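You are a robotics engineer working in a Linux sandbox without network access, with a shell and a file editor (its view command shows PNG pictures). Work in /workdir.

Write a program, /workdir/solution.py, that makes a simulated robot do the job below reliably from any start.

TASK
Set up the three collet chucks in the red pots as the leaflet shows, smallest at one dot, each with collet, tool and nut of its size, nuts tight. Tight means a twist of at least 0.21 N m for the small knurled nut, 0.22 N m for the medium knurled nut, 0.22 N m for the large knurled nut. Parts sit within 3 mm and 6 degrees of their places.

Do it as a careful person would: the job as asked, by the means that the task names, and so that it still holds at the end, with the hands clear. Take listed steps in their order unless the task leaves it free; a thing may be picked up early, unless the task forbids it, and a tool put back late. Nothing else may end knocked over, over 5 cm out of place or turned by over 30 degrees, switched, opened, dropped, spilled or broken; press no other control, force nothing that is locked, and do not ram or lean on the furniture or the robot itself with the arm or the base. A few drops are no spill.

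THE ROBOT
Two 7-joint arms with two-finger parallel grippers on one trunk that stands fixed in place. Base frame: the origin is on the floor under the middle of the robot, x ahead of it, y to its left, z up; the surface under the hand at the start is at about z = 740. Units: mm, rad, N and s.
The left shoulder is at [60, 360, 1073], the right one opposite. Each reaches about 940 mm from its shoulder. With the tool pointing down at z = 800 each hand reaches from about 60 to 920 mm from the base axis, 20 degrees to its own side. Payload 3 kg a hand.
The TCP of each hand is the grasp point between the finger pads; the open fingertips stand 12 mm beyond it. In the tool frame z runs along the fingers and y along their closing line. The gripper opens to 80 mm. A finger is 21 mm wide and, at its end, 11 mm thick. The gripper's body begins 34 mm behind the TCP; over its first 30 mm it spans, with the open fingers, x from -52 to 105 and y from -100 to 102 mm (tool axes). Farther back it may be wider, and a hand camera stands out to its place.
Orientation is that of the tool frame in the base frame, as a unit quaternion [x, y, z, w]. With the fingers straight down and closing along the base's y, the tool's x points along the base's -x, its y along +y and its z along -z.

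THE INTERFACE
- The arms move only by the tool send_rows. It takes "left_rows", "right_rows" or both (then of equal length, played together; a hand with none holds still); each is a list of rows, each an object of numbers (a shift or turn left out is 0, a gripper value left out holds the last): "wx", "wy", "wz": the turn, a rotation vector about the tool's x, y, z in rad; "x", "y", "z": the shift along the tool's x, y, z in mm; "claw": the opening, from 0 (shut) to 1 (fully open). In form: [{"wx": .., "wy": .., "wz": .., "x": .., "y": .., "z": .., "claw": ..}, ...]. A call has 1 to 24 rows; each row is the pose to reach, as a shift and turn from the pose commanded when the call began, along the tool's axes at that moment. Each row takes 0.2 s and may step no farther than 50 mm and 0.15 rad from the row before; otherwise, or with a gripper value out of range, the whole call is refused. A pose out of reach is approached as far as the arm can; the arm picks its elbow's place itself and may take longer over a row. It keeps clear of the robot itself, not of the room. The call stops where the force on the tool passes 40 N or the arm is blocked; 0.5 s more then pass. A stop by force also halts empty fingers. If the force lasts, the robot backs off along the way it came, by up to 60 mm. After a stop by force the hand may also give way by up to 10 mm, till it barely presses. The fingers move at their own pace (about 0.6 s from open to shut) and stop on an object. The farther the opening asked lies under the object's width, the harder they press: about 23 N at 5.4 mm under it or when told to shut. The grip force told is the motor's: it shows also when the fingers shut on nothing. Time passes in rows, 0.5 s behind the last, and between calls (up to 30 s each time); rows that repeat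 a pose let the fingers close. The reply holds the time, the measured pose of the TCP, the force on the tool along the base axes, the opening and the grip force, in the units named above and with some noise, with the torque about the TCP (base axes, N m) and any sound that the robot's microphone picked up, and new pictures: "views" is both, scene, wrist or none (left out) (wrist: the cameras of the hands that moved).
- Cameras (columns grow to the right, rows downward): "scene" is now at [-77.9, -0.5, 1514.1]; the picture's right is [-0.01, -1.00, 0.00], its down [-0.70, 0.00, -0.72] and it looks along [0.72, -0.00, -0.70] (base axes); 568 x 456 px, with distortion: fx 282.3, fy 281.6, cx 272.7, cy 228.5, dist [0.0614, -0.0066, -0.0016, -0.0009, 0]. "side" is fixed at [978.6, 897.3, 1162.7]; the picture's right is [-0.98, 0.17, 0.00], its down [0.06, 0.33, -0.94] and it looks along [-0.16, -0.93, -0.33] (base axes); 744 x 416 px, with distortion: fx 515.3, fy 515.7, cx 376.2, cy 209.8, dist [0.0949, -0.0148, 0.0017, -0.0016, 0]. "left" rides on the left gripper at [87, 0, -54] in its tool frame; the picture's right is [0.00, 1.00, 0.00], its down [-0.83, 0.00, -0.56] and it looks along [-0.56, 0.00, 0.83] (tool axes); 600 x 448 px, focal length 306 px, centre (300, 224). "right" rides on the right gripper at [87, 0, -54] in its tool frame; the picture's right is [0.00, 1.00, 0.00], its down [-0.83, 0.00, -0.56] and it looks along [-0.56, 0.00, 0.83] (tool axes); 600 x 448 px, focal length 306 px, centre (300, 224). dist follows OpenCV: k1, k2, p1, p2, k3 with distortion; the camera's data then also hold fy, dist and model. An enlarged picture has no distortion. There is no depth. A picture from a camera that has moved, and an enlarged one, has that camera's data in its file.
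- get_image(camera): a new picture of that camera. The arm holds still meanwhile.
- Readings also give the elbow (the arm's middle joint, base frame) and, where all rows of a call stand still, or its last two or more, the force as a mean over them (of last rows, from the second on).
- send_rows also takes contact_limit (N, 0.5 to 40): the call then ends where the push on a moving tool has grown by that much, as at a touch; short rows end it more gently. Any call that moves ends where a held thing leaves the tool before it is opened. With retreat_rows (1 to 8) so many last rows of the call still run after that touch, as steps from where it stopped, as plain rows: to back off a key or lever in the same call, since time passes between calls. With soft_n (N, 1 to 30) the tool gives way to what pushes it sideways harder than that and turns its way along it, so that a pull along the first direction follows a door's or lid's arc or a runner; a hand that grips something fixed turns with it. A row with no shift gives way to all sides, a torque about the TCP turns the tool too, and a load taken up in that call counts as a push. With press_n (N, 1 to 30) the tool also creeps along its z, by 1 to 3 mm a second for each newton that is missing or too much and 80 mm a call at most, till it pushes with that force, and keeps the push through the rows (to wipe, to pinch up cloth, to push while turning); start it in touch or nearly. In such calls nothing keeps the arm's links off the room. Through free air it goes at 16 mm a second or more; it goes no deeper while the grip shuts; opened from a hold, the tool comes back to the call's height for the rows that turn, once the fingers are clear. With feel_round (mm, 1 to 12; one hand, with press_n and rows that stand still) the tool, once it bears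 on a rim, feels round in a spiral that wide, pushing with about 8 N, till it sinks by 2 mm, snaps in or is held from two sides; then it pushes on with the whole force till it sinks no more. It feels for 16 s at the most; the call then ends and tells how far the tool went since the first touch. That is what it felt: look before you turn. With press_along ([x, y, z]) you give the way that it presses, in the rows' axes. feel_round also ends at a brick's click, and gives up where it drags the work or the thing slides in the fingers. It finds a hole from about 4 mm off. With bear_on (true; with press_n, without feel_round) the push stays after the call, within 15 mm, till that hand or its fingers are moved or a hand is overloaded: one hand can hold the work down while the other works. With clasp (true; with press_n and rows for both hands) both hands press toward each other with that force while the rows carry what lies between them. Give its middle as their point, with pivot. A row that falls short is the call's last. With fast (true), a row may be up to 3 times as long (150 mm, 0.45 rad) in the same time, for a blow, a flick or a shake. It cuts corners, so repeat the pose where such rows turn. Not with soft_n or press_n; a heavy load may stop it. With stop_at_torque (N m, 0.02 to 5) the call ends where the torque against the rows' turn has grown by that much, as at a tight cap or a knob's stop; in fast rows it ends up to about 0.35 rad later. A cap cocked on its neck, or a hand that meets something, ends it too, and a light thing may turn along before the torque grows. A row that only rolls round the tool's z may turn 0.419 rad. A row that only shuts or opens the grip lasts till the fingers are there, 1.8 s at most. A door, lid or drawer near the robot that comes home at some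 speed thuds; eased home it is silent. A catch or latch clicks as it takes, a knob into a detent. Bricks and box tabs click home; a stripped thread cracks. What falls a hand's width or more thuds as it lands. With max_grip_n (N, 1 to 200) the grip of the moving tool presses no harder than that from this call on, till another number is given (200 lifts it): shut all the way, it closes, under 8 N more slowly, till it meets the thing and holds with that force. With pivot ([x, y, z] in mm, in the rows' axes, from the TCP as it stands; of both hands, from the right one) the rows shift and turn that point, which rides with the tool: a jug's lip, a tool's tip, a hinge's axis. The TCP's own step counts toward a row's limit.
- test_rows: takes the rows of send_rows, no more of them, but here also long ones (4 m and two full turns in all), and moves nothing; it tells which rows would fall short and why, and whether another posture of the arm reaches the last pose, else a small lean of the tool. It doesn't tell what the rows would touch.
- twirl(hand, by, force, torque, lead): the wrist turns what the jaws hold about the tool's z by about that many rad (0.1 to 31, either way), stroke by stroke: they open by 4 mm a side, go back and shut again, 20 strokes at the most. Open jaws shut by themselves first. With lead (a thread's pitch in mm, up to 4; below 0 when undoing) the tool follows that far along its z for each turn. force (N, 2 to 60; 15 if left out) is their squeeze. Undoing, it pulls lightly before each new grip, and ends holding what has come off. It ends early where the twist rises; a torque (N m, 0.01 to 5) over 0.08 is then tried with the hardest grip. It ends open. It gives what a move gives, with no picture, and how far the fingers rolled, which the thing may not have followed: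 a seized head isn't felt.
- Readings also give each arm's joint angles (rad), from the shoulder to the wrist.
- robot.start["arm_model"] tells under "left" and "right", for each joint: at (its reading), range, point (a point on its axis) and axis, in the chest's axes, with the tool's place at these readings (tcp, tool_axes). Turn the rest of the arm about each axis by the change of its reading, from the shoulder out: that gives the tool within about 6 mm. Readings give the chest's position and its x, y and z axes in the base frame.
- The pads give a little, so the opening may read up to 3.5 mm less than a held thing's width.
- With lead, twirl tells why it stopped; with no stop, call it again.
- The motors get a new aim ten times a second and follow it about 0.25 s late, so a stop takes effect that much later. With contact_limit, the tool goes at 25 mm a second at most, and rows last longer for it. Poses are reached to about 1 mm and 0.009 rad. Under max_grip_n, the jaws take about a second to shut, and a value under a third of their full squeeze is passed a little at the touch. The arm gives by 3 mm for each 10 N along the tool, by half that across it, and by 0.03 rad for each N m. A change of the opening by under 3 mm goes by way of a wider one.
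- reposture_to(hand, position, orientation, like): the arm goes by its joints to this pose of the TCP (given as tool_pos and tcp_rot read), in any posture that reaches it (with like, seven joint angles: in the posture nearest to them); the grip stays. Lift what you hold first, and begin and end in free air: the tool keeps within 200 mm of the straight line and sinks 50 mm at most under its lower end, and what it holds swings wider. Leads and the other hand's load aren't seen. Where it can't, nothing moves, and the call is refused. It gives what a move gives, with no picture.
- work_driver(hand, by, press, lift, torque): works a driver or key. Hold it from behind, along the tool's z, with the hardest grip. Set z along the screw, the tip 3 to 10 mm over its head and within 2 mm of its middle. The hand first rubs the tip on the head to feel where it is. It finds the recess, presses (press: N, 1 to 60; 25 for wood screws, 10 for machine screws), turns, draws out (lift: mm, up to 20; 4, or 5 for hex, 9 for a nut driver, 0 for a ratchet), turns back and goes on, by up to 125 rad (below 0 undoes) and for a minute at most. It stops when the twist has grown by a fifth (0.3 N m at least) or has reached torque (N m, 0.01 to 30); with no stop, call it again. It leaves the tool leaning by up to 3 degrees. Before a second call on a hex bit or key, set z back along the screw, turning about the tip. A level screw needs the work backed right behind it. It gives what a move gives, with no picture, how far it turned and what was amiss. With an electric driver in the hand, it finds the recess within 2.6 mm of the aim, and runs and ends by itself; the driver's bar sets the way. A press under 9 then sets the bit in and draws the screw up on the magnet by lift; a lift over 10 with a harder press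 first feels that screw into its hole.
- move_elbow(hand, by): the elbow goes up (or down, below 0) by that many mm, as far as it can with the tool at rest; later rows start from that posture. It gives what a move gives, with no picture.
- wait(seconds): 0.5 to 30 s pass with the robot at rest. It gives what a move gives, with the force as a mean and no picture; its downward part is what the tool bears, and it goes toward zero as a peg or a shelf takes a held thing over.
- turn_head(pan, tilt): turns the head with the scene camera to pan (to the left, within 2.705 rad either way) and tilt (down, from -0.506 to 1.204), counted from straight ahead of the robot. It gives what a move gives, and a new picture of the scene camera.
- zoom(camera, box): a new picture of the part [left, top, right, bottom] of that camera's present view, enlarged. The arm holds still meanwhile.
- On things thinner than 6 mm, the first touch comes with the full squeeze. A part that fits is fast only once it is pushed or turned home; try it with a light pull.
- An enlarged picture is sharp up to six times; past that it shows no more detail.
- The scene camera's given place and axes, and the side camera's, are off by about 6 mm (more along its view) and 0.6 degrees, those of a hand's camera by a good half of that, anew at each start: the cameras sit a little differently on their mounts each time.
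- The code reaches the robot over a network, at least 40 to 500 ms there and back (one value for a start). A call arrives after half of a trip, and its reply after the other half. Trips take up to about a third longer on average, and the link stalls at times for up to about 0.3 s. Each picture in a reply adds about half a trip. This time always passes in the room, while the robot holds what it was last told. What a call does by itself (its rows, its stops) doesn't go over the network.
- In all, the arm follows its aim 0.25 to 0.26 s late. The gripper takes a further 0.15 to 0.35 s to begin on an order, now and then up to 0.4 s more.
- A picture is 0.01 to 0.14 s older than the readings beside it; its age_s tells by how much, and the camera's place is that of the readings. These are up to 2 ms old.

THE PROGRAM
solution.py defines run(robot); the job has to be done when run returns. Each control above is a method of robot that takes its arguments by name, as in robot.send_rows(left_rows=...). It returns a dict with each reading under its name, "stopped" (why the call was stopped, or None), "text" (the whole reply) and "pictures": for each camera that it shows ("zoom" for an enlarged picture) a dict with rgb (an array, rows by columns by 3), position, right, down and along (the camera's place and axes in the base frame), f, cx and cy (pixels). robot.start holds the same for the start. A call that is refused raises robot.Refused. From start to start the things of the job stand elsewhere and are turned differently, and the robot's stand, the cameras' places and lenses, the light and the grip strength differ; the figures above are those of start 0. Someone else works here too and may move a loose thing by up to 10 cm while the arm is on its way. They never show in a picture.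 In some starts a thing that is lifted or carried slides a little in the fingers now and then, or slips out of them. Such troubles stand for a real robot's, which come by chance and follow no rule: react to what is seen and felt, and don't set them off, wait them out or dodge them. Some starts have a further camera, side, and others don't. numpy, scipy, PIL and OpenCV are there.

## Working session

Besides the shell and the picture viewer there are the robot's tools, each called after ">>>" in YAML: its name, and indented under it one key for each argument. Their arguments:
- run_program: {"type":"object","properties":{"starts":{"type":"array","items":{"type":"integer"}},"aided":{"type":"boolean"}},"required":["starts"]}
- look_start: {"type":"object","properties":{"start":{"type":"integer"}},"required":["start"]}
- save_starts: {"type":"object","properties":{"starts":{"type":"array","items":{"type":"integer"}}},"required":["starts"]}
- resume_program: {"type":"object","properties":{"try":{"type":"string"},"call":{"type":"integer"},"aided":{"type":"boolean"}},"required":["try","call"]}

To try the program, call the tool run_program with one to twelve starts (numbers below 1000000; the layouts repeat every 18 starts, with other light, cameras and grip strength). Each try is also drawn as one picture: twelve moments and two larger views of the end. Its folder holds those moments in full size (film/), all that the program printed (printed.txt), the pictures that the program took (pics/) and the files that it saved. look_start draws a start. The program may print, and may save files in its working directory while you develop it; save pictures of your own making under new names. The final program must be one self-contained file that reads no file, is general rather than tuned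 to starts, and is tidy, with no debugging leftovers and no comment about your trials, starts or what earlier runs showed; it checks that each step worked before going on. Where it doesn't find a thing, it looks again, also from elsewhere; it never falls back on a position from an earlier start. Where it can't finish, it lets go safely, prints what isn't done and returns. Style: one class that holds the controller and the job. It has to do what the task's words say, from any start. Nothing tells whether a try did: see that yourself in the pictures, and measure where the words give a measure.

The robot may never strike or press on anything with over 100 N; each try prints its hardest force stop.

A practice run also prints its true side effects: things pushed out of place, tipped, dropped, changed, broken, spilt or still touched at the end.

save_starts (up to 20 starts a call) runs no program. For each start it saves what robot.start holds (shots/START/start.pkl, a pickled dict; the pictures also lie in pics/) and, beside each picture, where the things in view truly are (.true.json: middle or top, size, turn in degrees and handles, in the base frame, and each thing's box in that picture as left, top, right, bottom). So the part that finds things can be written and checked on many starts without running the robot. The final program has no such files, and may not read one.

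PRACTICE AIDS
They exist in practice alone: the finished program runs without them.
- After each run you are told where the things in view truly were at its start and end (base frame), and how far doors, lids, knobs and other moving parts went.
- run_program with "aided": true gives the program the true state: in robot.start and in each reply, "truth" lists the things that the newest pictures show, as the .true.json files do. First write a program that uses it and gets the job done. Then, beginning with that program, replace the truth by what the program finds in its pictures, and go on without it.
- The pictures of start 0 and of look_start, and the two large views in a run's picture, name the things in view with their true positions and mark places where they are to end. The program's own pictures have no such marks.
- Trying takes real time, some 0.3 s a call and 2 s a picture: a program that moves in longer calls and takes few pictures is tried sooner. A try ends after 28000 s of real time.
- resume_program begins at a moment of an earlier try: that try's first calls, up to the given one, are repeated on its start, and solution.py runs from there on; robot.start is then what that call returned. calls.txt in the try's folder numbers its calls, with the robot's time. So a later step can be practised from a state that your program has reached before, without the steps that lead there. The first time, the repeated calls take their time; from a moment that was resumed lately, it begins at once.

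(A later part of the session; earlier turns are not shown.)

```bash
cd /workdir && cat src/d_parts.py
```

```text
    # ---------------------------------------------------------------- finding parts

    @staticmethod
    def cells(points):
        cell = np.round((points[..., :2] - CORNER) / CELL).astype(int)
        return np.clip(cell[..., 1], 0, GRID[0] - 1), np.clip(cell[..., 0], 0, GRID[1] - 1)

    @staticmethod
    def middle(part, pose=None):
        pose = pose or part.pose
        return pose.foot + pose.axis * (np.mean(FLANGE) if part.kind == 'chuck' else part.shape.length / 2)

    @staticmethod
    def lying_tilt(part):
        """The tilt at which a part lies on a level surface."""
        (r, z), tilts = part.shape.skin.T, np.radians(np.arange(70, 90.1, .5))[:, None]
        return tilts[(np.cos(tilts) * (part.shape.length * .45 - z) + np.sin(tilts) * r).max(1).argmin(), 0]

    def rest_pose(self, part, place, height, tilt=0., azimuth=0.):
        """The pose with the part's middle over a place and its lowest point at a height."""
        r, z = part.shape.skin.T
        pose = Record(foot=np.zeros(3), axis=tilted(tilt, azimuth))
        pose.foot = np.r_[place[:2] - self.middle(part, pose)[:2],
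                          TABLE + height - (z * np.cos(tilt) - r * np.sin(tilt)).min()]
        return pose

    def scan(self, views, part, poses, spread, step):
        """Slides each pose over the table to where it meets the most edges; the best come first."""
        steps = np.arange(-spread, spread + .1, step)
        shifts, tried = np.array([(x, y, 0) for x in steps for y in steps]), []
        for pose in poses:
            found, total = self.support(views, lambda view: self.outline(view, part.shape, pose), shifts)
            merit = found - .15 * total
            tried.append(Record(foot=pose.foot + shifts[merit.argmax()], axis=pose.axis, merit=merit.max()))
        return sorted(tried, key=lambda pose: -pose.merit)

    def settle(self, stages, part, pose, rests=True):
        """Polishes a pose from coarse views to fine; one that rests leaves its rest only if that fits better."""
        loose, upright, free = np.diag([4, 4, 4, .1, .1, .1]), abs(pose.axis[2]) > .99, pose
        for views in stages:
            pose = self.polish(views, part.shape, pose, loose[[0, 1, 5]], (1.6, 1.))
            free = self.polish(views, part.shape, free, loose, (1.6, 1.))
        if part.kind == 'tool' and upright:
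            return pose
        moved = np.linalg.norm(free.axis - pose.axis) > .025 or abs(free.foot[2] - pose.foot[2]) > 1.2
        if free.match > pose.match + rests * (.04 if upright else .02) and (moved or not rests):
            pose = free
        if part.kind == 'tool':
            # A straight edge of a fixture fits a lying tool too, but goes on beyond its ends.
            found, total = self.support(stages[-1], lambda view: self.outline(view, part.shape, pose),
                                        pose.axis * part.shape.length * np.array([[-.6], [.6]]))
            ends = np.clip(2.5 * (1 - (found / total).max() / max(pose.match, .01)), 0, 1)
            pose.match, pose.merit = pose.match * ends, pose.merit - abs(pose.merit) * (1 - ends)
        return pose

    def check_ends(self, views, part, pose):
        """Turns the pose of a lying tool end for end if need be: along its shank the shading changes least."""
        changes, counts = np.zeros(2), np.full(2, 1e-6)
        for view in views:
            side = unit(np.cross(pose.axis, view.eye - pose.foot)) * part.shape.radius
            points = (pose.foot + np.linspace(.06, .94, 41)[:, None] * part.shape.length * pose.axis +
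                      np.linspace(-.6, .6, 5)[:, None, None] * side)
            shade = np.log(self.sample(view.tone, self.project(view, points))[..., 1] + 10)
            seen = self.in_sight(points + UP * part.shape.radius, view.eye)
            seen = (seen[:, 1:] & seen[:, :-1]).reshape(5, 2, 20)
            changes += (np.minimum(abs(np.diff(shade)), .1).reshape(5, 2, 20) * seen).sum((0, 2))
            counts += seen.sum((0, 2))
        if changes[0] * counts[1] > changes[1] * counts[0]:
            pose.foot, pose.axis = pose.foot + pose.axis * part.shape.length, -pose.axis

    def credible(self, views, part, pose):
        """Whether a fit has edges enough and the colour of its part, not that of the table or a white fixture."""
        points, colours = placed(part.shape.cloud[::3] * (.8, .8, 1), pose), np.zeros((1, 4))
        for view in views:
            seen = self.sample(np.dstack([view.tone, view.bare]), self.project(view, points)[None])[0]
            colours = np.vstack([colours, seen[self.in_sight(points, view.eye)]])
        red, green, blue, _ = np.median(colours, 0)
        darkest, brightest = TOOL_SHADE[part.size] if part.kind == 'tool' else (0, 255)
        white = green > 100 and red * 1.02 > blue > red * .8 and pose.axis[2] < .8
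        return (pose.match > SEEN and pose.merit > LEAST_MERIT[part.kind] and colours[:, 3].mean() < .3 and
                darkest < green < brightest and not white and (red > 1.3 * blue) == (part.kind == 'collet'))

    def floors(self, kind, place):
        """The heights on which a part near a place may rest, the likeliest first."""
        around = place + np.linspace(0, 14, 8)[:, None, None] * heading(YAWS)[:, :2]
        levels, counts = np.unique(self.ground[self.cells(around)], return_counts=True)
        in_rack = kind in RACKS and np.linalg.norm(self.holes[kind] - place, axis=1).min() < 10
        return ([RACKS[kind].floor] if in_rack else []) + list(map(float, levels[np.argsort(-counts)[:2]]))

    def upright_fits(self, stages, part, place):
        """Poses near a place in which a part stands on either end, or sits in a pot."""
        tilts = (0, np.pi)[:1 + (part.kind in ('collet', 'nut'))]
        in_pot = np.linalg.norm(self.pots - place, axis=1).min() < 12
        heights = SEAT_TOP[part.kind] - part.shape.length + np.array(RISES[part.kind])
        poses = [self.rest_pose(part, place, height, tilt)
                 for height in (heights if in_pot else self.floors(part.kind, place)) for tilt in tilts]
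        if not in_pot:
            far = self.scan(stages[0], part, poses, 18, 1.5)[:2]
            poses = far + self.scan(stages[1], part, poses[:len(tilts)], 6, 1)
        poses = self.scan(stages[1], part, poses, 2, .8)[:2]
        return [self.settle(stages[1:], part, pose, not in_pot) for pose in poses]

    def lying_fits(self, stages, parts, place, lengthwise):
        """For each of some parts of one kind, poses near a place in which it lies or leans."""
        kind = parts[0].kind
        model, found = self.parts[kind, round(np.mean([part.size for part in parts]))], [[] for _ in parts]
        azimuths = np.radians(np.arange(0, 360, 4 if kind == 'tool' else 8))
        if lengthwise is not None:
            azimuths = azimuths[abs(wrap(azimuths - lengthwise, np.pi)) < .25]
        for height in self.floors(kind, place)[:2]:
            poses = [self.rest_pose(model, place, height, self.lying_tilt(model) - raised, azimuth)
                     for raised in (0, .25, .5, .75)[:4 if kind == 'chuck' else 2] for azimuth in azimuths]
            rough = [(self.middle(model, pose), np.arccos(pose.axis[2]) - self.lying_tilt(model),
                      np.arctan2(pose.axis[1], pose.axis[0]))
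                     for pose in self.scan(stages[0], model, poses, 18, 1.8)[:4]]
            for middle, tilt, azimuth in rough + [(rough[0][0], -rough[0][1], rough[0][2] + np.pi)]:
                for part, fits in zip(parts, found):
                    pose = self.rest_pose(part, middle, height, tilt + self.lying_tilt(part), azimuth)
                    fits.append(self.settle(stages, part, self.scan(stages[0], part, [pose], 5, 1)[0]))
        return found

    def identify(self, stages, parts, place, lengthwise=None):
        """For each of some parts of one kind, its best pose near a place, if any; lengthwise hints at its azimuth."""
        found = [[pose for pose in self.upright_fits(stages, part, place) if self.credible(stages[0], part, pose)]
                 for part in parts]
        in_hole = np.linalg.norm(np.vstack([self.pots, self.holes['tool']]) - place, axis=1).min() < 10
        standing = lengthwise is None and any(pose.match > PLAIN for poses in found for pose in poses)
        if not standing and not (parts[0].kind == 'tool' and in_hole):
            for part, poses, more in zip(parts, found, self.lying_fits(stages, parts, place, lengthwise)):
                poses += [pose for pose in more if self.credible(stages[0], part, pose)]
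        return [max(poses, key=lambda pose: pose.merit, default=None) for poses in found]

    def find_slots(self, views, part, pose):
        """The azimuth of the slots in the flange of a standing chuck: where their edges show and the rims do not."""
        half, steps = SLOT_HALF_WIDTH, (np.arange(6)[:, None] + .5) / 6
        mouth, arc = np.sqrt(FLANGE_RADIUS ** 2 - half ** 2), np.linspace(-.28, .28, 6)
        corners = np.array([(mouth, -half, 0), (SLOT_FLOOR, -half, 0), (SLOT_FLOOR, half, 0), (mouth, half, 0)])
        lines = [(a + UP * z, b + UP * z) for z in FLANGE for a, b in zip(corners, corners[1:])]
        lines += [(corner + UP * FLANGE[0], corner + UP * FLANGE[1]) for corner in corners[::3]]
        notch = np.vstack([a + (b - a) * steps for a, b in lines]), np.repeat([(b - a) / 6 for a, b in lines], 6, 0)
        rims = (np.vstack([FLANGE_RADIUS * heading(arc) + UP * z for z in np.add(FLANGE, (.6, -.7))]),
                2.7 * np.tile(heading(arc + np.pi / 2), (2, 1)))
        upright = turn(np.cross(UP, pose.axis))

        def found(azimuth, points, tangents):
            def draw(view):
                eye = (view.eye - pose.foot) @ frame
                top = points * (1, 1, 0) + UP * np.maximum(points[:, 2:], FLANGE[1])
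                seen = self.unhidden(part.shape, top, eye) & ((points[:, 2] > FLANGE[1] - 1) | (eye[0] > abs(eye[1])))
                return pose.foot + points[seen] @ frame.T, tangents[seen] @ frame.T

            length = 0
            for frame in (upright @ turn(UP * azimuth), upright @ turn(UP * (azimuth + np.pi))):
                on_edges, total = self.support(views, draw)
                length += on_edges[0] - .15 * total[0]
            return length

        azimuths = np.radians(np.arange(0, 180, 1.5))
        score = np.array([found(azimuth, *notch) - found(azimuth, *rims) for azimuth in azimuths])
        near = azimuths[score.argmax()] + np.radians(np.arange(-3, 3.1, .25))
        return near[np.convolve([found(azimuth, *notch) for azimuth in near], np.hanning(9), 'same').argmax()]

    def snap(self, hand, window=None):
        """A picture from a hand at rest, whole or enlarged, its camera placed by the reading of the TCP."""
        self.call('wait', seconds=.5)
        reply = self.call('zoom', camera=hand, box=window) if window else self.call('get_image', camera=hand)
        picture = dict(reply['pictures']['zoom' if window else hand])
        axes = np.stack([picture[key] for key in ('right', 'down', 'along')], 1)
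        picture['position'] = self.tool(hand)[0] + axes @ (CAMERA_AT @ CAMERA_AXES)
        return picture

    def survey(self):
        """Wide pictures of the table from both hands."""
        views = []
        for hand, side in HANDS.items():
            for x, y, yaw, lean in SURVEY:
                angles = yaw * side, np.radians(lean), 0
                eye = x, y * side, self.survey_height
                self.travel(hand, np.r_[eye - attitude(angles) @ CAMERA_AT, angles], gap=80)
                views.append(self.view(hand, self.snap(hand)))
        self.paint(views)
        return views

    def spot(self, kind, place, height, lengthwise=None):
        part = self.parts[kind, 1]
        return Record(kind=kind, place=place, lengthwise=lengthwise, shape=part.shape,
                      pose=self.rest_pose(part, place, height))

    def pot_spots(self, part):
        """The seats into which a part may have fallen, its own first."""
        return [self.spot(part.kind, self.pots[size], SEAT_TOP[part.kind] - part.shape.length)
                for size in np.roll(range(3), -part.size)]

    def find_spots(self, views):
        """Notes where the colours say that parts may be, the likeliest of each kind first."""
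        free = (cv2.erode(self.bench.astype(np.uint8), np.ones((15, 15), np.uint8)) > 0) & ~self.leaflet
        table = free & (self.ground == 0)
        seeds = [('chuck', self.peaks(self.vote(views, 'dark', 26) * table, 18, .3)),
                 ('chuck', self.peaks(self.vote(views, 'dark', 62) * free * (self.ground != PLATE[2]), 20, .45)),
                 ('collet', self.peaks(self.vote(views, 'gold', 16) * free, 7, .35)),
                 ('tool', self.holes['tool']),
                 ('nut', self.peaks(self.vote(views, 'dark', 14) * table, 13, .5))]
        self.spots = []
        self.chart()
        spots = []
        for kind, places in seeds:
            for place in [] if all(self.parts[kind, size].pose for size in range(3)) else places:
                floor = RACKS[kind].floor if kind in RACKS and self.ground[self.cells(place)] > PLATE[2] else 0
                spot = self.spot(kind, place, floor)
                fits = [(self.scan(views, part, [self.rest_pose(part, place, floor)], 4.5, 1.5)[0], part.shape)
                        for part in self.parts.values() if part.kind == kind]
                spot.pose, spot.shape = max(fits, key=lambda fit: fit[0].merit)
                spots.append(spot)
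        standing = [spot for spot in spots if spot.pose.merit > 0]
        spots = sorted(standing, key=lambda spot: -spot.pose.merit) + [
            spot for spot in spots if all(np.linalg.norm(spot.place - other.place) > 20 for other in standing)]
        self.spots = [spot for spot in spots if not self.explained(spot)]
        self.chart()

    def new_spots(self, views, kind):
        """The places, other than those of known parts, where something has come since the first survey."""
        votes = np.max([self.vote(views, 'new', height) * (abs(self.ground + 8 - height) < 9)
                        for height in (5, 14, 20, 38, 64)], 0) * (self.bench & ~self.leaflet)
        joined = cv2.morphologyEx((votes > .42).astype(np.uint8), cv2.MORPH_CLOSE, np.ones((3, 3), np.uint8))
        count, labels = cv2.connectedComponents(joined)
        weights, spots = np.bincount(labels.ravel(), votes.ravel(), count) * (np.arange(count) > 0), []
        for label in np.argsort(-weights)[:min((weights > 8).sum(), 4)]:
            points = CORNER + CELL * np.argwhere(labels == label)[:, ::-1]
            spread, axes = np.linalg.eigh(np.cov(points.T))
            slender = kind == 'tool' and spread[1] > 5 * spread[0]
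            spots.append(self.spot(kind, points.mean(0), np.median(self.ground[labels == label]),
                                   np.arctan2(axes[1, 1], axes[0, 1]) if slender else None))
        return spots

    def explained(self, spot):
        """Whether a known part stands or lies at a spot, other than a seated one that may carry what is sought."""
        for part in self.parts.values():
            if part.pose and not (part.done and part.kind != spot.kind):
                offset, axis = spot.place - part.pose.foot[:2], part.pose.axis[:2]
                along = np.clip(offset @ axis / max(axis @ axis, 1e-6), 0, part.shape.length)
                if np.linalg.norm(offset - along * axis) < part.shape.radius + 3:
                    return True
        return False

    def vantage(self, spot, slant, hands, unlike, distances=(190., 270.)):
        """A hand and a stance from which its camera sees a spot at a slant, best from a new direction."""
        yaw, lean, distance = (a.ravel() for a in np.meshgrid(YAWS, (0, .3, -.25), distances))
        eyes = spot + distance[:, None] * tilted(slant, yaw + np.pi)
        ring = spot + 12 * heading(YAWS[::3])
        cost = abs(lean) * 2 + (distance - distances[0]) / 60 + sum(1 + np.cos(yaw - other) for other in unlike)
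        cost += 6 * (1 - np.array([self.in_sight(ring, eye).mean() for eye in eyes]))
        cost[abs(slant + lean - CAMERA_PITCH + .16) > .32] = np.inf
        angles, choices = np.c_[yaw, lean, 0 * yaw], []
        for hand in hands:
            stances = np.c_[eyes - attitude(angles) @ CAMERA_AT, angles]
            total = cost + self.strain(hand, stances)
            away = abs(stances - self.stance(hand))
            total += away[:, 3] * .5 + np.linalg.norm(away[:, :3], axis=1) / 400 + self.parked(hand)
            total[self.headroom(hand, stances, 80., WIDE) < 0] = np.inf
            choices += [(total[i], hand, stances[i]) for i in np.flatnonzero(np.isfinite(total))]
        for _, hand, stance in sorted(choices, key=lambda choice: choice[0])[:8]:
            if self.reachable(hand, stance):
                return hand, stance
        return None, None

    def look_round(self, spot, extent, slants, count, hands=HANDS, lift=0.):
        """Up to count shots of a spot from different sides, at the first of some slants that can be had."""
        shots, yaws = [], []
        for slant in slants:
            hand, stance = self.vantage(spot + UP * lift, slant, hands, yaws)
            if hand:
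                self.travel(hand, stance, gap=80)
                shots.append(self.shoot(hand, spot, extent))
                yaws.append(stance[3])
            if len(shots) == count:
                break
        if not shots:
            raise Trouble('there is no place to look from')
        return shots

    def shoot(self, hand, spot, extent):
        """An enlarged picture round a spot, as views from coarse to fine."""
        place, axes = self.tool(hand)
        *across, depth = ((spot - place) @ axes - CAMERA_AT) @ CAMERA_AXES
        pixel = np.array(across) * CAMERA_FOCAL / depth + PICTURE / 2
        half = PICTURE / 2 * np.clip(extent * CAMERA_FOCAL / depth / (PICTURE[1] / 2), 1 / 6, 1)
        pixel = np.clip(pixel, half, PICTURE - half)
        picture = self.snap(hand, [round(v) for v in (*pixel - half, *pixel + half)])
        return [self.view(hand, picture, self.state[f'{hand}_finger_gap'], max(picture['f'] / depth / density, 1))
                for density in (.8, 1.6, 3.4)]

    def inspect(self, spot, parts, lengthwise=None):
        """Looks closely at a spot from two sides, and gives the shots and the best pose there for each part."""
        self.chart(parts[0] if len(parts) == 1 else None)
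        shots = self.look_round(spot, parts[-1].shape.length * .55 + 22, (.7, .25, .45, .9), 2)
        return shots, self.identify(list(zip(*shots)), parts, spot[:2], lengthwise)

    def calibrate(self):
        """Surveys the table, sets the cameras right and finds the fixtures."""
        for hand in HANDS:
            self.follow(hand, self.stance(hand) + RISE * max(PARK[2] - self.stance(hand)[2], 0))
        self.ground, self.spots = np.zeros(GRID, np.float32), []
        self.chart()
        views = self.first_survey = self.survey()
        self.match_features(views)
        self.find_pots(views)
        self.refine_mounts(views)
        self.find_fixtures(views)
        self.find_spots(views)
        middle = np.r_[self.pots[1], TABLE + POT_TOP / 2]
        close = [shot[-1] for hand in reversed(HANDS)
                 for shot in self.look_round(middle, 115, (.7, .25) * 3, 4, [hand], POT_TOP / 2 + 15)]
        self.refine_mounts(views + close)
        self.read_dots(close)

    def get_bearings(self):
        """Calibrates, from another height again if the fixtures are not made out."""
        for height in SURVEY_HEIGHTS:
            self.survey_height = height
            try:
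                return self.calibrate()
            except FAULTS as trouble:
                print(f'{trouble}; looking again from elsewhere')
        raise Trouble('the things on the table were not made out')

    def accept(self, part, pose, shots):
        part.pose, part.first, part.doubtful, pose.slots = pose, part.first or pose, False, None
        views = [shot[-1] for shot in shots]
        if part.kind == 'chuck' and pose.axis[2] > .99:
            pose.slots = self.find_slots(views, part, pose)
        if part.kind == 'tool' and pose.axis[2] < .9:
            self.check_ends(views, part, pose)

    def try_spots(self, kind, spots):
        """Inspects spots until all parts of a kind are known, sharing the sizes out among what is seen."""
        parts = [part for part in self.parts.values() if part.kind == kind and not part.done]
        known, sightings, worth, shares = [part.pose for part in parts], [], [], []
        for spot in spots:
            if all(part.pose for part in parts) or self.explained(spot):
                continue
            middle = np.r_[spot.place, self.middle(parts[0], spot.pose)[2]]
            try:
                sightings.append(self.inspect(middle, parts, spot.lengthwise))
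            except Trouble as trouble:
                print(f'{trouble}; looking at the next place')
                continue
            worth.append([pose.merit if pose and (pose.match > PLAIN or not before) else 0
                          for pose, before in zip(sightings[-1][1], known)])
            shares = [(i, j) for i, j in zip(*linear_sum_assignment(worth, maximize=True)) if worth[i][j] > 0]
            for j, part in enumerate(parts):
                part.pose = next((sightings[i][1][j] for i, share in shares if share == j), known[j])
        for i, j in shares:
            self.accept(parts[j], sightings[i][1][j], sightings[i][0])
        self.spots = [spot for spot in self.spots if spot.kind != kind and not self.explained(spot)]

    def look_again(self, part):
        """Inspects a part where it is thought to be; it is lost if it is not seen there."""
        shots, (pose,) = self.inspect(self.middle(part), [part])
        if pose:
            self.accept(part, pose, shots)
        else:
            part.pose = None

    def search(self, part):
        """Finds a part and the lost ones of its kind, with a new survey if the noted spots do not hold it."""
        kind = part.kind
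        self.try_spots(kind, [spot for spot in self.spots if spot.kind == kind] + self.pot_spots(part)[:1])
        if not part.pose:
            views = self.survey()
            self.mark_changes(views)
            self.find_spots(views)
            noted = [spot for spot in self.spots if spot.kind == kind]
            self.try_spots(kind, self.new_spots(views, kind) + noted + self.pot_spots(part))
```

```bash
cd /workdir && cat src/g_job.py src/z_debug.py
```

```text
    # ---------------------------------------------------------------- handling

    def pinch(self, move):
        """Grips a part after a last look from just above it, notes its pose in the hand and gives the gap."""
        part, hand = move.part, move.hand
        part.failed.append(move)
        self.chart(part)
        lift = max(-self.headroom(hand, move.take[None], 80., ROOMY)[0], 40.)
        self.travel(hand, move.take + RISE * lift, gap=80)
        shot = self.shoot(hand, self.middle(part), part.shape.length * .55 + 22)
        seen = self.polish(shot[1:2], part.shape, part.pose, 4 * np.eye(6)[:2], (4., 2.))
        seen = self.polish(shot[2:], part.shape, seen, 4 * np.eye(6)[:2], (1.6, 1.))
        shift = (seen.foot - part.pose.foot) / 2
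        if seen.match < .6 * part.pose.match or np.linalg.norm(shift) > 1:
            shift = 0 * shift
            if not any(np.linalg.norm(other.take[:3] - move.take[:3]) < 20 for other in part.failed[-2:-1]):
                raise Trouble(f'the {part.name} may have been moved')
        stance = move.take + np.r_[shift, 0, 0, 0]
        self.go(hand, stance + RISE * lift, gap=move.open)
        self.trim(hand, stance + RISE * lift, 1.)
        if self.follow(hand, stance + RISE * 3, step=5., contact_limit=6):
            raise Trouble(f'the hand met something beside the {part.name}')
        if self.follow(hand, stance, contact_limit=4) and self.tool(hand)[0][2] > stance[2] + 2.5:
            self.follow(hand, stance, contact_limit=4)
        if self.tool(hand)[0][2] > stance[2] + 2.5:
            raise Trouble(f'the hand did not get down to the {part.name}')
        if move.sidle.any():
            self.follow(hand, self.stance(hand) + np.r_[move.sidle, 0, 0, 0], step=1., contact_limit=3)
        gap = self.grip(hand, 0)
        place, axes = self.tool(hand)
        hold = Record(foot=(part.pose.foot + shift - place) @ axes, axis=part.pose.axis @ axes)
        self.carrying = Record(move=move, back=stance, hold=hold)
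        self.chart(part, (False, False, False))
        return gap

    def take(self, move):
        """Grips a part across its axis, which the pads bring square between them."""
        part, (height, width, *_), gap = move.part, move.grip, self.pinch(move)
        hold = self.carrying.hold
        pads, hold.axis = (hold.foot + hold.axis * height) * (1, 0, 1), unit(hold.axis * (1, 0, 1))
        hold.foot = pads - hold.axis * height
        if part.kind == 'chuck' and height > FLANGE[1]:
            self.check_size(part, gap)
        if not width - 4.2 < gap < width + 1.5:
            raise Trouble(f'the fingers closed to {gap} mm on the {part.name}')

    def check_size(self, part, gap):
        """Exchanges two chucks in the records if the width of the nose in the fingers is that of the other."""
        for size, radius in enumerate(NOSE_RADIUS):
            other = self.parts['chuck', size]
            if other is not part and not other.done and abs(gap + .2 - 2 * radius) < .8:
                part.pose, other.pose, other.doubtful = other.pose, part.pose, True
                raise Trouble(f'the {part.name} is really the {other.name}')

    def load(self):
        """Points of the part in the hand, in the tool's frame."""
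        return placed(self.carrying.move.part.shape.cloud[::12], self.carrying.hold)

    def swings(self, move, hold):
        """The angles by which a part may have swung between the pads: far only where a chuck's weight pulls it."""
        part, play = move.part, 0 if move.part.kind == 'tool' else 8
        levers = [np.cross(attitude(stance[3:])[2], hold.axis * (CHUCK_BALANCE - move.grip[0]))[1]
                  for stance in (move.take, self.stance(move.hand)) if part.kind == 'chuck'] or [0]
        return np.radians(np.arange(-64 if min(levers) < -8 else -play, (64 if max(levers) > 8 else play) + 1, 2))

    def fit_hold(self, shot, part, pose, pads, closing, swings):
        """The best pose for a part that may have slid down between the pads or swung about their closing line."""
        tried, freedom, aside = [], np.zeros((4, 6)), unit(np.cross(closing, UP))
        shifts = np.array([UP * z + aside * x for z in np.arange(-14, 3.1) for x in np.arange(-4, 4.1)])
        for angle in swings:
            swing = turn(closing * angle)
            swung = Record(foot=pads + swing @ (pose.foot - pads), axis=swing @ pose.axis)
            found, total = self.support(shot[1:2], lambda view: self.outline(view, part.shape, swung), shifts)
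            merit = found / total - np.linalg.norm(shifts * (.006, .006, .002), axis=1) - .06 * abs(angle)
            tried.append(Record(foot=swung.foot + shifts[merit.argmax()], axis=swung.axis, merit=merit.max()))
        freedom[:3, :3], freedom[3, 3:] = (UP, closing * .5, aside * .5), closing * .02 * (len(swings) > 1)
        fits = [pose] + sorted(tried, key=lambda pose: -pose.merit)[:3]
        for view in shot[1:]:
            fits = [self.polish([view], part.shape, fit, freedom, (1.6, 1.)) for fit in fits]
        return max(fits, key=lambda fit: fit.match + .02 * (fit is fits[0]))

    def check_hold(self):
        """Looks at the part in the hand; if it has slid, notes its new pose there and says so."""
        move, hold = self.carrying.move, self.carrying.hold
        part, hand, (place, axes) = move.part, move.hand, self.tool(move.hand)
        if self.state[f'{hand}_finger_gap'] < move.grip[1] - 5:
            raise Trouble(f'the {part.name} has left the fingers')
        pose = Record(foot=place + axes @ hold.foot, axis=axes @ hold.axis)
        shot = self.shoot(hand, pose.foot + pose.axis * part.shape.length / 2, part.shape.length * .45 + 16)
        pads = pose.foot + pose.axis * move.grip[0]
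        seen = self.fit_hold(shot, part, pose, pads, axes[:, 1], self.swings(move, hold))
        if seen.match < .8 * SEEN:
            raise Trouble(f'the {part.name} sits askew in the fingers')
        slid = np.linalg.norm(seen.foot - pose.foot) > 2.2 or np.linalg.norm(seen.axis - pose.axis) > .035
        if slid:
            self.carrying.hold = Record(foot=(seen.foot - place) @ axes, axis=seen.axis @ axes)
        return slid

    def slant(self):
        return np.arctan2(self.carrying.hold.axis[0], -self.carrying.hold.axis[2])

    def aim(self):
        """The stance that brings the part in the hand to its target, the yaw as planned."""
        move = self.carrying.move
        yaw, axis = move.put[3], move.target.axis
        angles = yaw, wrap(self.slant() + np.arctan2(axis @ heading(yaw), axis[2])), 0
        return np.r_[move.target.foot - attitude(angles) @ self.carrying.hold.foot, angles]

    def hover(self, height):
        """Brings the part in the hand over its target, until a look shows that it has not slid on the way."""
        for _ in range(3):
            if not self.check_hold():
                break
            self.go(self.carrying.move.hand, self.aim() + RISE * height, step=15.)
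        return self.aim()

    def lower(self, hand, stance, limit):
        """Lowers a held part until it bears, slowly at the last; gives how far above the stance that was."""
        near = self.tool(hand)[0][2] < stance[2] + 4
        if near or not self.follow(hand, stance + RISE * 3, step=5., contact_limit=limit):
            self.follow(hand, stance - RISE * 1.5, step=1.5, contact_limit=limit)
        return self.tool(hand)[0][2] - stance[2]

    def insert(self, part, hand):
        """Lowers a held part into its seat from just above, feeling for the way in if it meets a rim."""
        depth, limit = ENTRY[part.kind](part.size), 8 if part.kind == 'chuck' else 4
        for _ in range(3):
            stance = self.hover(depth + 20)
            self.go(hand, stance + RISE * (depth + 11))
            self.trim(hand, stance + RISE * (depth + 11))
            short = self.lower(hand, stance, limit)
            if short > DROP_IN[part.kind] and part.kind != 'chuck':
                self.call('send_rows', **{f'{hand}_rows': [{'z': 0.}] * 3}, press_n=6, feel_round=4,
                          press_along=list(-self.tool(hand)[1][2]))
                short = self.lower(hand, np.r_[self.stance(hand)[:2], stance[2:]], limit)
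            if short < DROP_IN[part.kind]:
                return
            self.go(hand, np.r_[self.stance(hand)[:2], stance[2] + depth + 20, stance[3:]], step=10.)
        raise Trouble(f'the {part.name} did not go in')

    def carry(self, move):
        """Takes the part in the hand to its target, or to another if it has swung; gives the move as it was made."""
        part, hand = move.part, move.hand
        self.go(hand, self.stance(hand) + RISE * (90 if part.kind == 'chuck' else 30), step=10.)
        if part.kind == 'chuck' and self.check_hold():
            slant = 5 * round(np.degrees(self.slant()) / 5)
            if slant != move.key[2]:
                move = self.plan(part, {(*move.key[:2], slant, None): [(0, self.stance(hand), move.open)]})
                if not move:
                    raise Trouble(f'the {part.name} has swung too far')
                self.carrying.move = move
        if self.at_pot(part, move.target):
            self.travel(hand, self.aim() + RISE * (ENTRY[part.kind](part.size) + 20), self.load())
            self.insert(part, hand)
        else:
            self.travel(hand, self.aim() + RISE * 40, self.load())
            stance = self.hover(40)
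            self.lower(hand, stance + RISE * max(move.put[2] - stance[2], 0), 4)
        return move

    def handle(self, part):
        """Makes one move with a part and looks where it has come to."""
        move = self.plan(part) if len(part.failed) % 4 < 3 else None
        if not move:
            return self.dislodge(part)
        hand = move.hand
        self.take(move)
        if (part.kind == 'chuck' and self.at_pot(part) and self.at_pot(part, move.target)
                and abs(move.put[4] - move.take[4]) < .02):
            self.go(hand, self.stance(hand) + RISE * 3)
            self.go(hand, np.r_[self.aim()[:2], self.tool(hand)[0][2], self.aim()[3:]])
            self.lower(hand, self.aim(), 8)
        else:
            move = self.carry(move)
        return self.let_go(move)

    def dislodge(self, part):
        """Moves a part that cannot be gripped well where it is to a free place on the table."""
        move = self.plan_escape(part)
        if self.pinch(move) < 2:
            raise Trouble(f'the fingers missed the {part.name}')
        lift = RISE * (30 + part.shape.length * (part.kind == 'chuck'))
        self.go(move.hand, move.take + RISE, move.take + lift, step=6.)
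        self.travel(move.hand, move.put + lift, self.load())
        self.lower(move.hand, move.put + RISE * 1.5, 4)
        self.let_go(move)

    def let_go(self, move):
        part, hand = move.part, move.hand
        part.pose, part.failed = Record(foot=move.target.foot, axis=move.target.axis), []
        self.grip(hand, move.release)
        self.carrying = None
        self.go(hand, self.stance(hand) + RISE * 45, step=15.)
        self.look_again(part)

    def rise_of(self, part):
        """How far a part in its pot stands above its seat; None if it is elsewhere or awry."""
        if part.pose and part.pose.axis[2] > np.cos(np.radians(5)):
            top, seat = part.pose.foot + part.pose.axis * part.shape.length, self.seat(part)
            if np.linalg.norm(top[:2] - seat.foot[:2]) < 2.5:
                return top[2] - TABLE - SEAT_TOP[part.kind]
        return None

    def twirl(self, hand, angle):
        """Runs a nut down by an angle or until it resists; gives the twist that it is known to have taken."""
        for by in np.full(2, angle / 2) if angle > 14 else [angle]:
            stopped = self.call('twirl', hand=hand, by=float(by), lead=THREAD_PITCH, torque=TWIST_AIMED)['stopped']
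            if stopped:
                return TWIST_AIMED if 'torque asked' in stopped else 0
        return 0

    def wring(self, hand, start, gap):
        """Tightens a nut by slow strokes with the hardest grip; gives the twist that it is known to have taken.

        Fingers too weak for the twist aimed for slip round the nut, but draw it tighter with each stroke.
        """
        def takes(twist):
            self.go(hand, start)
            self.grip(hand, 0)
            rows = [{'wz': float(angle)} for angle in np.cumsum([.03] * 8 + [.11] * 16)]
            stopped = self.call('send_rows', **{f'{hand}_rows': rows}, stop_at_torque=twist)['stopped']
            self.grip(hand, gap)
            return bool(stopped)

        if not any(map(takes, [TWIST_SEATED] * 3)):
            return 0
        return next(filter(takes, [TWIST_AIMED] * WRING_STROKES + [TWIST_TIGHT] * 4), TWIST_SEATED)

    def tighten(self, part):
        """Screws down a nut that sits on its thread; it is done if it bears and is seen to have come down."""
        self.chart(part, (False, True, True))
        way, gap = np.clip(self.rise_of(part) + NUT_TRAVEL, 0, NUT_TRAVEL), part.grips[0][1] + 14
        centre = np.r_[self.seat(part).foot[:2], TABLE + SEAT_TOP['nut'] - NUT_TRAVEL + 6]
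        hand = min(HANDS, key=lambda hand: np.linalg.norm(centre - SHOULDER * (1, HANDS[hand], 1)))
        down = np.r_[centre, self.bearing(hand, centre) + HANDS[hand] * np.mean(ROLL_RANGE) + 1, 0, 0]
        start = down + RISE * way * .75
        self.travel(hand, start + RISE * 45, gap=gap)
        self.trim(hand, start + RISE * 45, 1.)
        if self.follow(hand, start, step=5., contact_limit=5):
            raise Trouble(f'the hand met something over the {part.name}')
        if part.jammed:
            self.call('twirl', hand=hand, by=-4, lead=-THREAD_PITCH)
            self.grip(hand, gap)
        self.trim(hand, start)
        twist = self.twirl(hand, 2 * np.pi * way / THREAD_PITCH + 1.5) or self.wring(hand, down, gap)
        self.go(hand, self.stance(hand) + RISE * 45, step=15.)
        self.look_again(part)
        rise = self.rise_of(part)
        part.done = twist > 0 and rise is not None and abs(rise + NUT_TRAVEL) < 1.5
        part.jammed = twist > 0 and not part.done
        if not part.done:
            raise Trouble(f'the {part.name} is not tight')
        print(f'The {part.name} took a twist of {twist} N m.' if twist >= TWIST_TIGHT else
              f'The {part.name} is as tight as the fingers can turn it; they slip before its twist can be read.')

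    def advance(self, part):
        """Takes the next step with a part whose pose is known."""
        rise = self.rise_of(part)
        if part.kind == 'nut' and rise is not None and rise < 2.5:
            self.tighten(part)
        elif not self.seated(part):
            self.handle(part)
        part.done = part.done or self.seated(part)

    def seated(self, part):
        rise = self.rise_of(part)
        return part.kind != 'nut' and rise is not None and abs(rise) < 2

    def recover(self):
        """Gets the hands clear after a step went wrong, putting back what is held."""
        if self.carrying:
            part, hand, back = self.carrying.move.part, self.carrying.move.hand, self.carrying.back
            if self.state[f'{hand}_finger_gap'] > 2:
                self.chart(part, (False, False, False))
                if np.linalg.norm(self.stance(hand) - back) > 3:
                    self.follow(hand, *self.route(hand, self.stance(hand), back + RISE * 60, self.load()))
                    self.lower(hand, back, 4)
                self.grip(hand, self.state[f'{hand}_finger_gap'] + 10)
            self.carrying = None
        for hand in HANDS:
            if self.tool(hand)[0][2] < TABLE + 200:
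                self.follow(hand, self.stance(hand) + RISE * 60, step=15.)

    def set_up(self, kind):
        """Works on the three parts of a kind in turn until each is seen in its place."""
        parts = [part for part in self.parts.values() if part.kind == kind]
        while todo := [part for part in parts if not part.done and part.tries < MOST_TRIES]:
            part = min(todo, key=lambda part: (bool(part.pose) and not part.doubtful, part.setbacks))
            try:
                if not part.pose:
                    self.search(part)
                    part.tries += 0 if part.pose else MOST_TRIES / 3
                elif part.doubtful:
                    self.look_again(part)
                else:
                    self.advance(part)
                    part.tries += .4
            except FAULTS as trouble:
                print(f'{trouble}; trying again')
                part.tries, part.setbacks, part.doubtful = part.tries + 1, part.setbacks + (not self.carrying), True
                self.recover()
        if not all(part.done for part in parts):
            raise Trouble(f'not every {kind} could be set up')

    def run(self):
        try:
            self.get_bearings()
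            for kind in KINDS:
                self.set_up(kind)
        except FAULTS as trouble:
            print(f'Giving up: {trouble}')
        try:
            self.recover()
            self.chart()
            for hand in HANDS:
                self.park(hand)
        except FAULTS as trouble:
            print(f'Could not park: {trouble}')
        missing = [part.name for part in self.parts.values() if not part.done]
        print('Not done: ' + ', '.join(missing) if missing else 'All three chucks are set up.')


def run(robot):
    Fitter(robot).run()


# ======================================================================= DEBUG (dev only)
import pickle, time, traceback
NAMES={'chuck':['small collet chuck','medium collet chuck','large collet chuck'],'collet':[s+' gold collet' for s in SIZES],'tool':['black twist drill','silver edge finder','grey spot drill'],'nut':[s+' knurled nut' for s in SIZES]}
np.set_printoptions(linewidth=200,suppress=True,precision=2)
LIMIT=3600; TIGHTEN=(0,1,2); DROP={}; FAILCAL=0
class Dbg(Fitter):
    n=0; truth={}; t=0; k=0; calls=None; dropped=()
    def log(s,*a): print(f'[{s.n} {s.t:.0f}s]',*a,flush=True)
    def call(s,name,**a):
        if s.t>LIMIT: raise RuntimeError('time limit')
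        s.calls=s.calls or open('log.txt','w',1)
        if s.armed is not None and name=='send_rows' and 'contact_limit' not in a:
            h=[k for k in a if k.endswith('_rows')][0]
            if s.armed<len(a[h]):
                for row in a[h][s.armed:]: row['claw']=min(s.state[h[:-5]+'_finger_gap']/80+.12,1)
                a[h]=a[h][:s.armed+3]; s.armed=None; s.call(name,**a); s.log('DROP at',s.stance(h[:-5])); s.grip(h[:-5],0); raise Trouble('dropped for practice')
            s.armed-=len(a[h])
        r=super().call(name,**a); s.n+=1; s.t=r.get('time_s',s.t)
        if r.get('truth'): s.truth={**s.truth,**{t['name']:t for t in r['truth']}}
        h=a.get('hand') or ([k for k in a if k.endswith('_rows')] or ['     '])[0][:-5]
        if name=='test_rows':
            if 'fall short' in r['text']: s.log('TEST',r['text'][:100])
        elif h:
            print(s.n,f'{s.t:.0f}',name,h,len(a.get(h+'_rows',())),a.get('contact_limit',''),s.stance(h),r[h+'_contact_force'],r[h+'_finger_gap'],r[h+'_grip_force'],r[h+'_joint angles'],r[h+'_elbow'],r['stopped'] or '',*[l for l in r['text'].split('\n') if 'sound' in l or 'heard' in l],file=s.calls)
            if 'stop_at_torque' in a: s.log('  stroke',a['stop_at_torque'],bool(r['stopped']),r[h+'_moment'][2],s.truth and [s.truth[n]['yaw'] for n in NAMES['nut']])
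            elif name=='twirl' or 'feel_round' in a or r['stopped'] and 'as much as was asked' not in r['stopped'] and 'amount asked' not in r['stopped']:
                s.log('  ',name,str(r['stopped'])[:100],r[h+'_tool_pos'],r[h+'_contact_force'],r[h+'_finger_gap'],r['text'].split('rolled')[-1][:24].replace('\n',' ')*(name=='twirl'))
        return r
    def follow(s,hand,*corners,**o):
        r=super().follow(hand,*corners,**o); e=s.stance(hand)-corners[-1]
        if not r and (abs(e[:3]).max()>4 or abs(e[3:]).max()>.04): s.log('SHORT',hand,corners[-1],e,s.state[hand+'_joint angles'])
        return r
    def err(s,part,pose):
        t=s.truth.get(NAMES[part.kind][part.size]); c=pose.foot+pose.axis*part.shape.length/2
        o=f'{c.round()} t{np.degrees(np.arccos(np.clip(pose.axis[2],-1,1))):.0f} m{getattr(pose,"match",0):.2f}'
        if t: o+=f' E{(c-t["centre"]).round(1)} tt{t["tilt"]}'
        if getattr(pose,'slots',None) is not None: o+=f' sl {np.degrees(pose.slots):.0f}'+(f'/{(t["yaw"]+90)%180:.0f}' if t else '')
        return o
    def dump(s,tag,**d):
        s.k+=1
        d.update(mount=s.mount,pots=s.pots,holes=s.holes,row=s.row,truth=s.truth,heights=s.heights.astype(np.float16),poses={k:p.pose for k,p in s.parts.items()},
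                 firsts={k:p.first for k,p in s.parts.items()},done={k:p.done for k,p in s.parts.items()},state={k:v for k,v in s.state.items() if k.startswith(tuple(HANDS))},spotlist=[dict(vars(p),shape=None) for p in s.spots])
        import gzip; pickle.dump(d,gzip.open(f'd{s.n:04d}_{tag}.pkl.gz','wb',1))
    def view(s,hand,picture,gap=80.,shrink=1.):
        v=super().view(hand,picture,gap,shrink); v.picture,v.gap=picture,gap; return v
    def pics(s,shots): return [(v[0].hand,{k:x for k,x in v[0].picture.items()},v[0].gap) for v in shots]
    def refine_mounts(s,views):
        if len(views)==12: return super().refine_mounts(views)
        s.dump('calib',views=s.pics([[v] for v in views]),weight=s.mount_weight,ground=s.ground,bench=s.bench,leaflet=s.leaflet)
        super().refine_mounts(views)
    def find_spots(s,v):
        super().find_spots(v)
        if SURVEY_HEIGHTS.index(s.survey_height)<FAILCAL: raise Trouble('practice failure')
    def read_dots(s,v):
        super().read_dots(v); s.log('dots',s.pots.ravel())
    def shoot(s,*a):
        s.shot=super().shoot(*a); return s.shot
    def mark_changes(s,v):
        s.dump('survey',views=s.pics([[x] for x in v])); super().mark_changes(v)
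    def try_spots(s,kind,spots):
        s.log('spots',kind,' '.join(f'({p.place[0]:.0f},{p.place[1]:.0f}){getattr(p.pose,"merit",0):.0f}' for p in spots),'| true',[s.truth[n]['centre'] for n in NAMES[kind] if n in s.truth]); super().try_spots(kind,spots)
    def inspect(s,spot,parts,lengthwise=None):
        t=time.process_time(); shots,poses=super().inspect(spot,parts,lengthwise)
        s.dump('insp',spot=spot,keys=[(p.kind,p.size) for p in parts],shots=s.pics(shots),fits=poses,lengthwise=lengthwise)
        if len(parts)>1 or not poses[0]: s.log('insp',parts[0].kind,spot.round(),' '.join(f'{p.size}:{q.match:.2f}/{q.merit:.0f}' for p,q in zip(parts,poses) if q),f'cpu {time.process_time()-t:.1f}')
        return shots,poses
    def accept(s,part,pose,shots):
        super().accept(part,pose,shots); s.log(' =',part.name,s.err(part,pose))
    def plan(s,part,takes=None,**o):
        t=time.process_time(); m=super().plan(part,takes,**o)
        if not m: return s.log('NOPLAN',part.name)
        s.log('REPLAN' if takes else 'TIGHTPLAN' if o else 'PLAN',part.name,m.hand,m.key[1:],m.take,m.put,round(m.open),round(m.release),f'cost {m.cost:.1f} cpu {time.process_time()-t:.1f}'); return m
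    def pinch(s,move):
        try: gap=super().pinch(move)
        except Trouble:
            s.dump('last',key=(move.part.kind,move.part.size),shots=s.pics([s.shot])); raise
        s.log(' took',s.state[move.hand+'_finger_gap'],s.state[move.hand+'_grip_force'],'N'); return gap
    def fit_hold(s,shot,part,pose,pads,closing,swings):
        seen=super().fit_hold(shot,part,pose,pads,closing,swings)
        s.dump('hold',key=(part.kind,part.size),shots=s.pics([shot]),fits=[pose,seen],tool=s.tool(shot[0].hand),pads=pads,swings=swings)
        s.log(' hold',s.err(part,pose),'| seen',s.err(part,seen)); return seen
    def let_go(s,m):
        s.log(' let go',s.stance(m.hand)); super().let_go(m)
    def wring(s,*a):
        n=s.n; r=super().wring(*a); s.log('  wring',r,(s.n-n)//4,'strokes'); return r
    def tighten(s,part):
        def ang(): return s.truth[NAMES['nut'][part.size]]['yaw']-s.truth[NAMES['chuck'][part.size]]['yaw'] if s.truth else 0
        if part.size in TIGHTEN:
            if not hasattr(part,'y0'): part.y0=ang()
            super().tighten(part); s.log('TIGHT',part.name,'phi',wrap(part.y0-ang(),360))
        else: part.done=True
    armed=None
    def carry(s,move):
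        if move.part.kind in DROP and move.part.name not in s.dropped:
            s.dropped+=(move.part.name,); s.armed=np.random.randint(2,20)
        try: return super().carry(move)
        finally: s.armed=None
    def plan_escape(s,part):
        t=time.process_time(); m=super().plan_escape(part); s.log('ESCAPE',part.name,m.hand,m.take,m.sidle,m.put,round(m.open),f'cpu {time.process_time()-t:.1f}'); return m
    def set_up(s,kind):
        for p in s.parts.values():
            if p.kind==kind and getattr(s,'bad',{}).get(p.size):
                p.done=True; p.pose=Record(foot=np.array(s.truth[NAMES[kind][p.size]]['centre'])-UP*p.shape.length/2,axis=UP)
        try: super().set_up(kind)
        except Trouble:
            if not DROP: raise
            s.bad=getattr(s,'bad',{})
            for p in s.parts.values():
                if p.kind==kind and not p.done: s.log('FAILED',p.name,s.truth[NAMES[kind][p.size]]['centre'],s.truth[NAMES[kind][p.size]]['tilt']); s.bad[p.size]=p.done=True
def run(robot):
    d=Dbg(robot)
    try: d.run()
    except Exception as e: print(traceback.format_exc() if 'time limit' not in str(e) else 'TIME')
    print(' '*2100); print('END',d.n,d.t,''.join('+' if p.done else '-' for p in d.parts.values()))
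```

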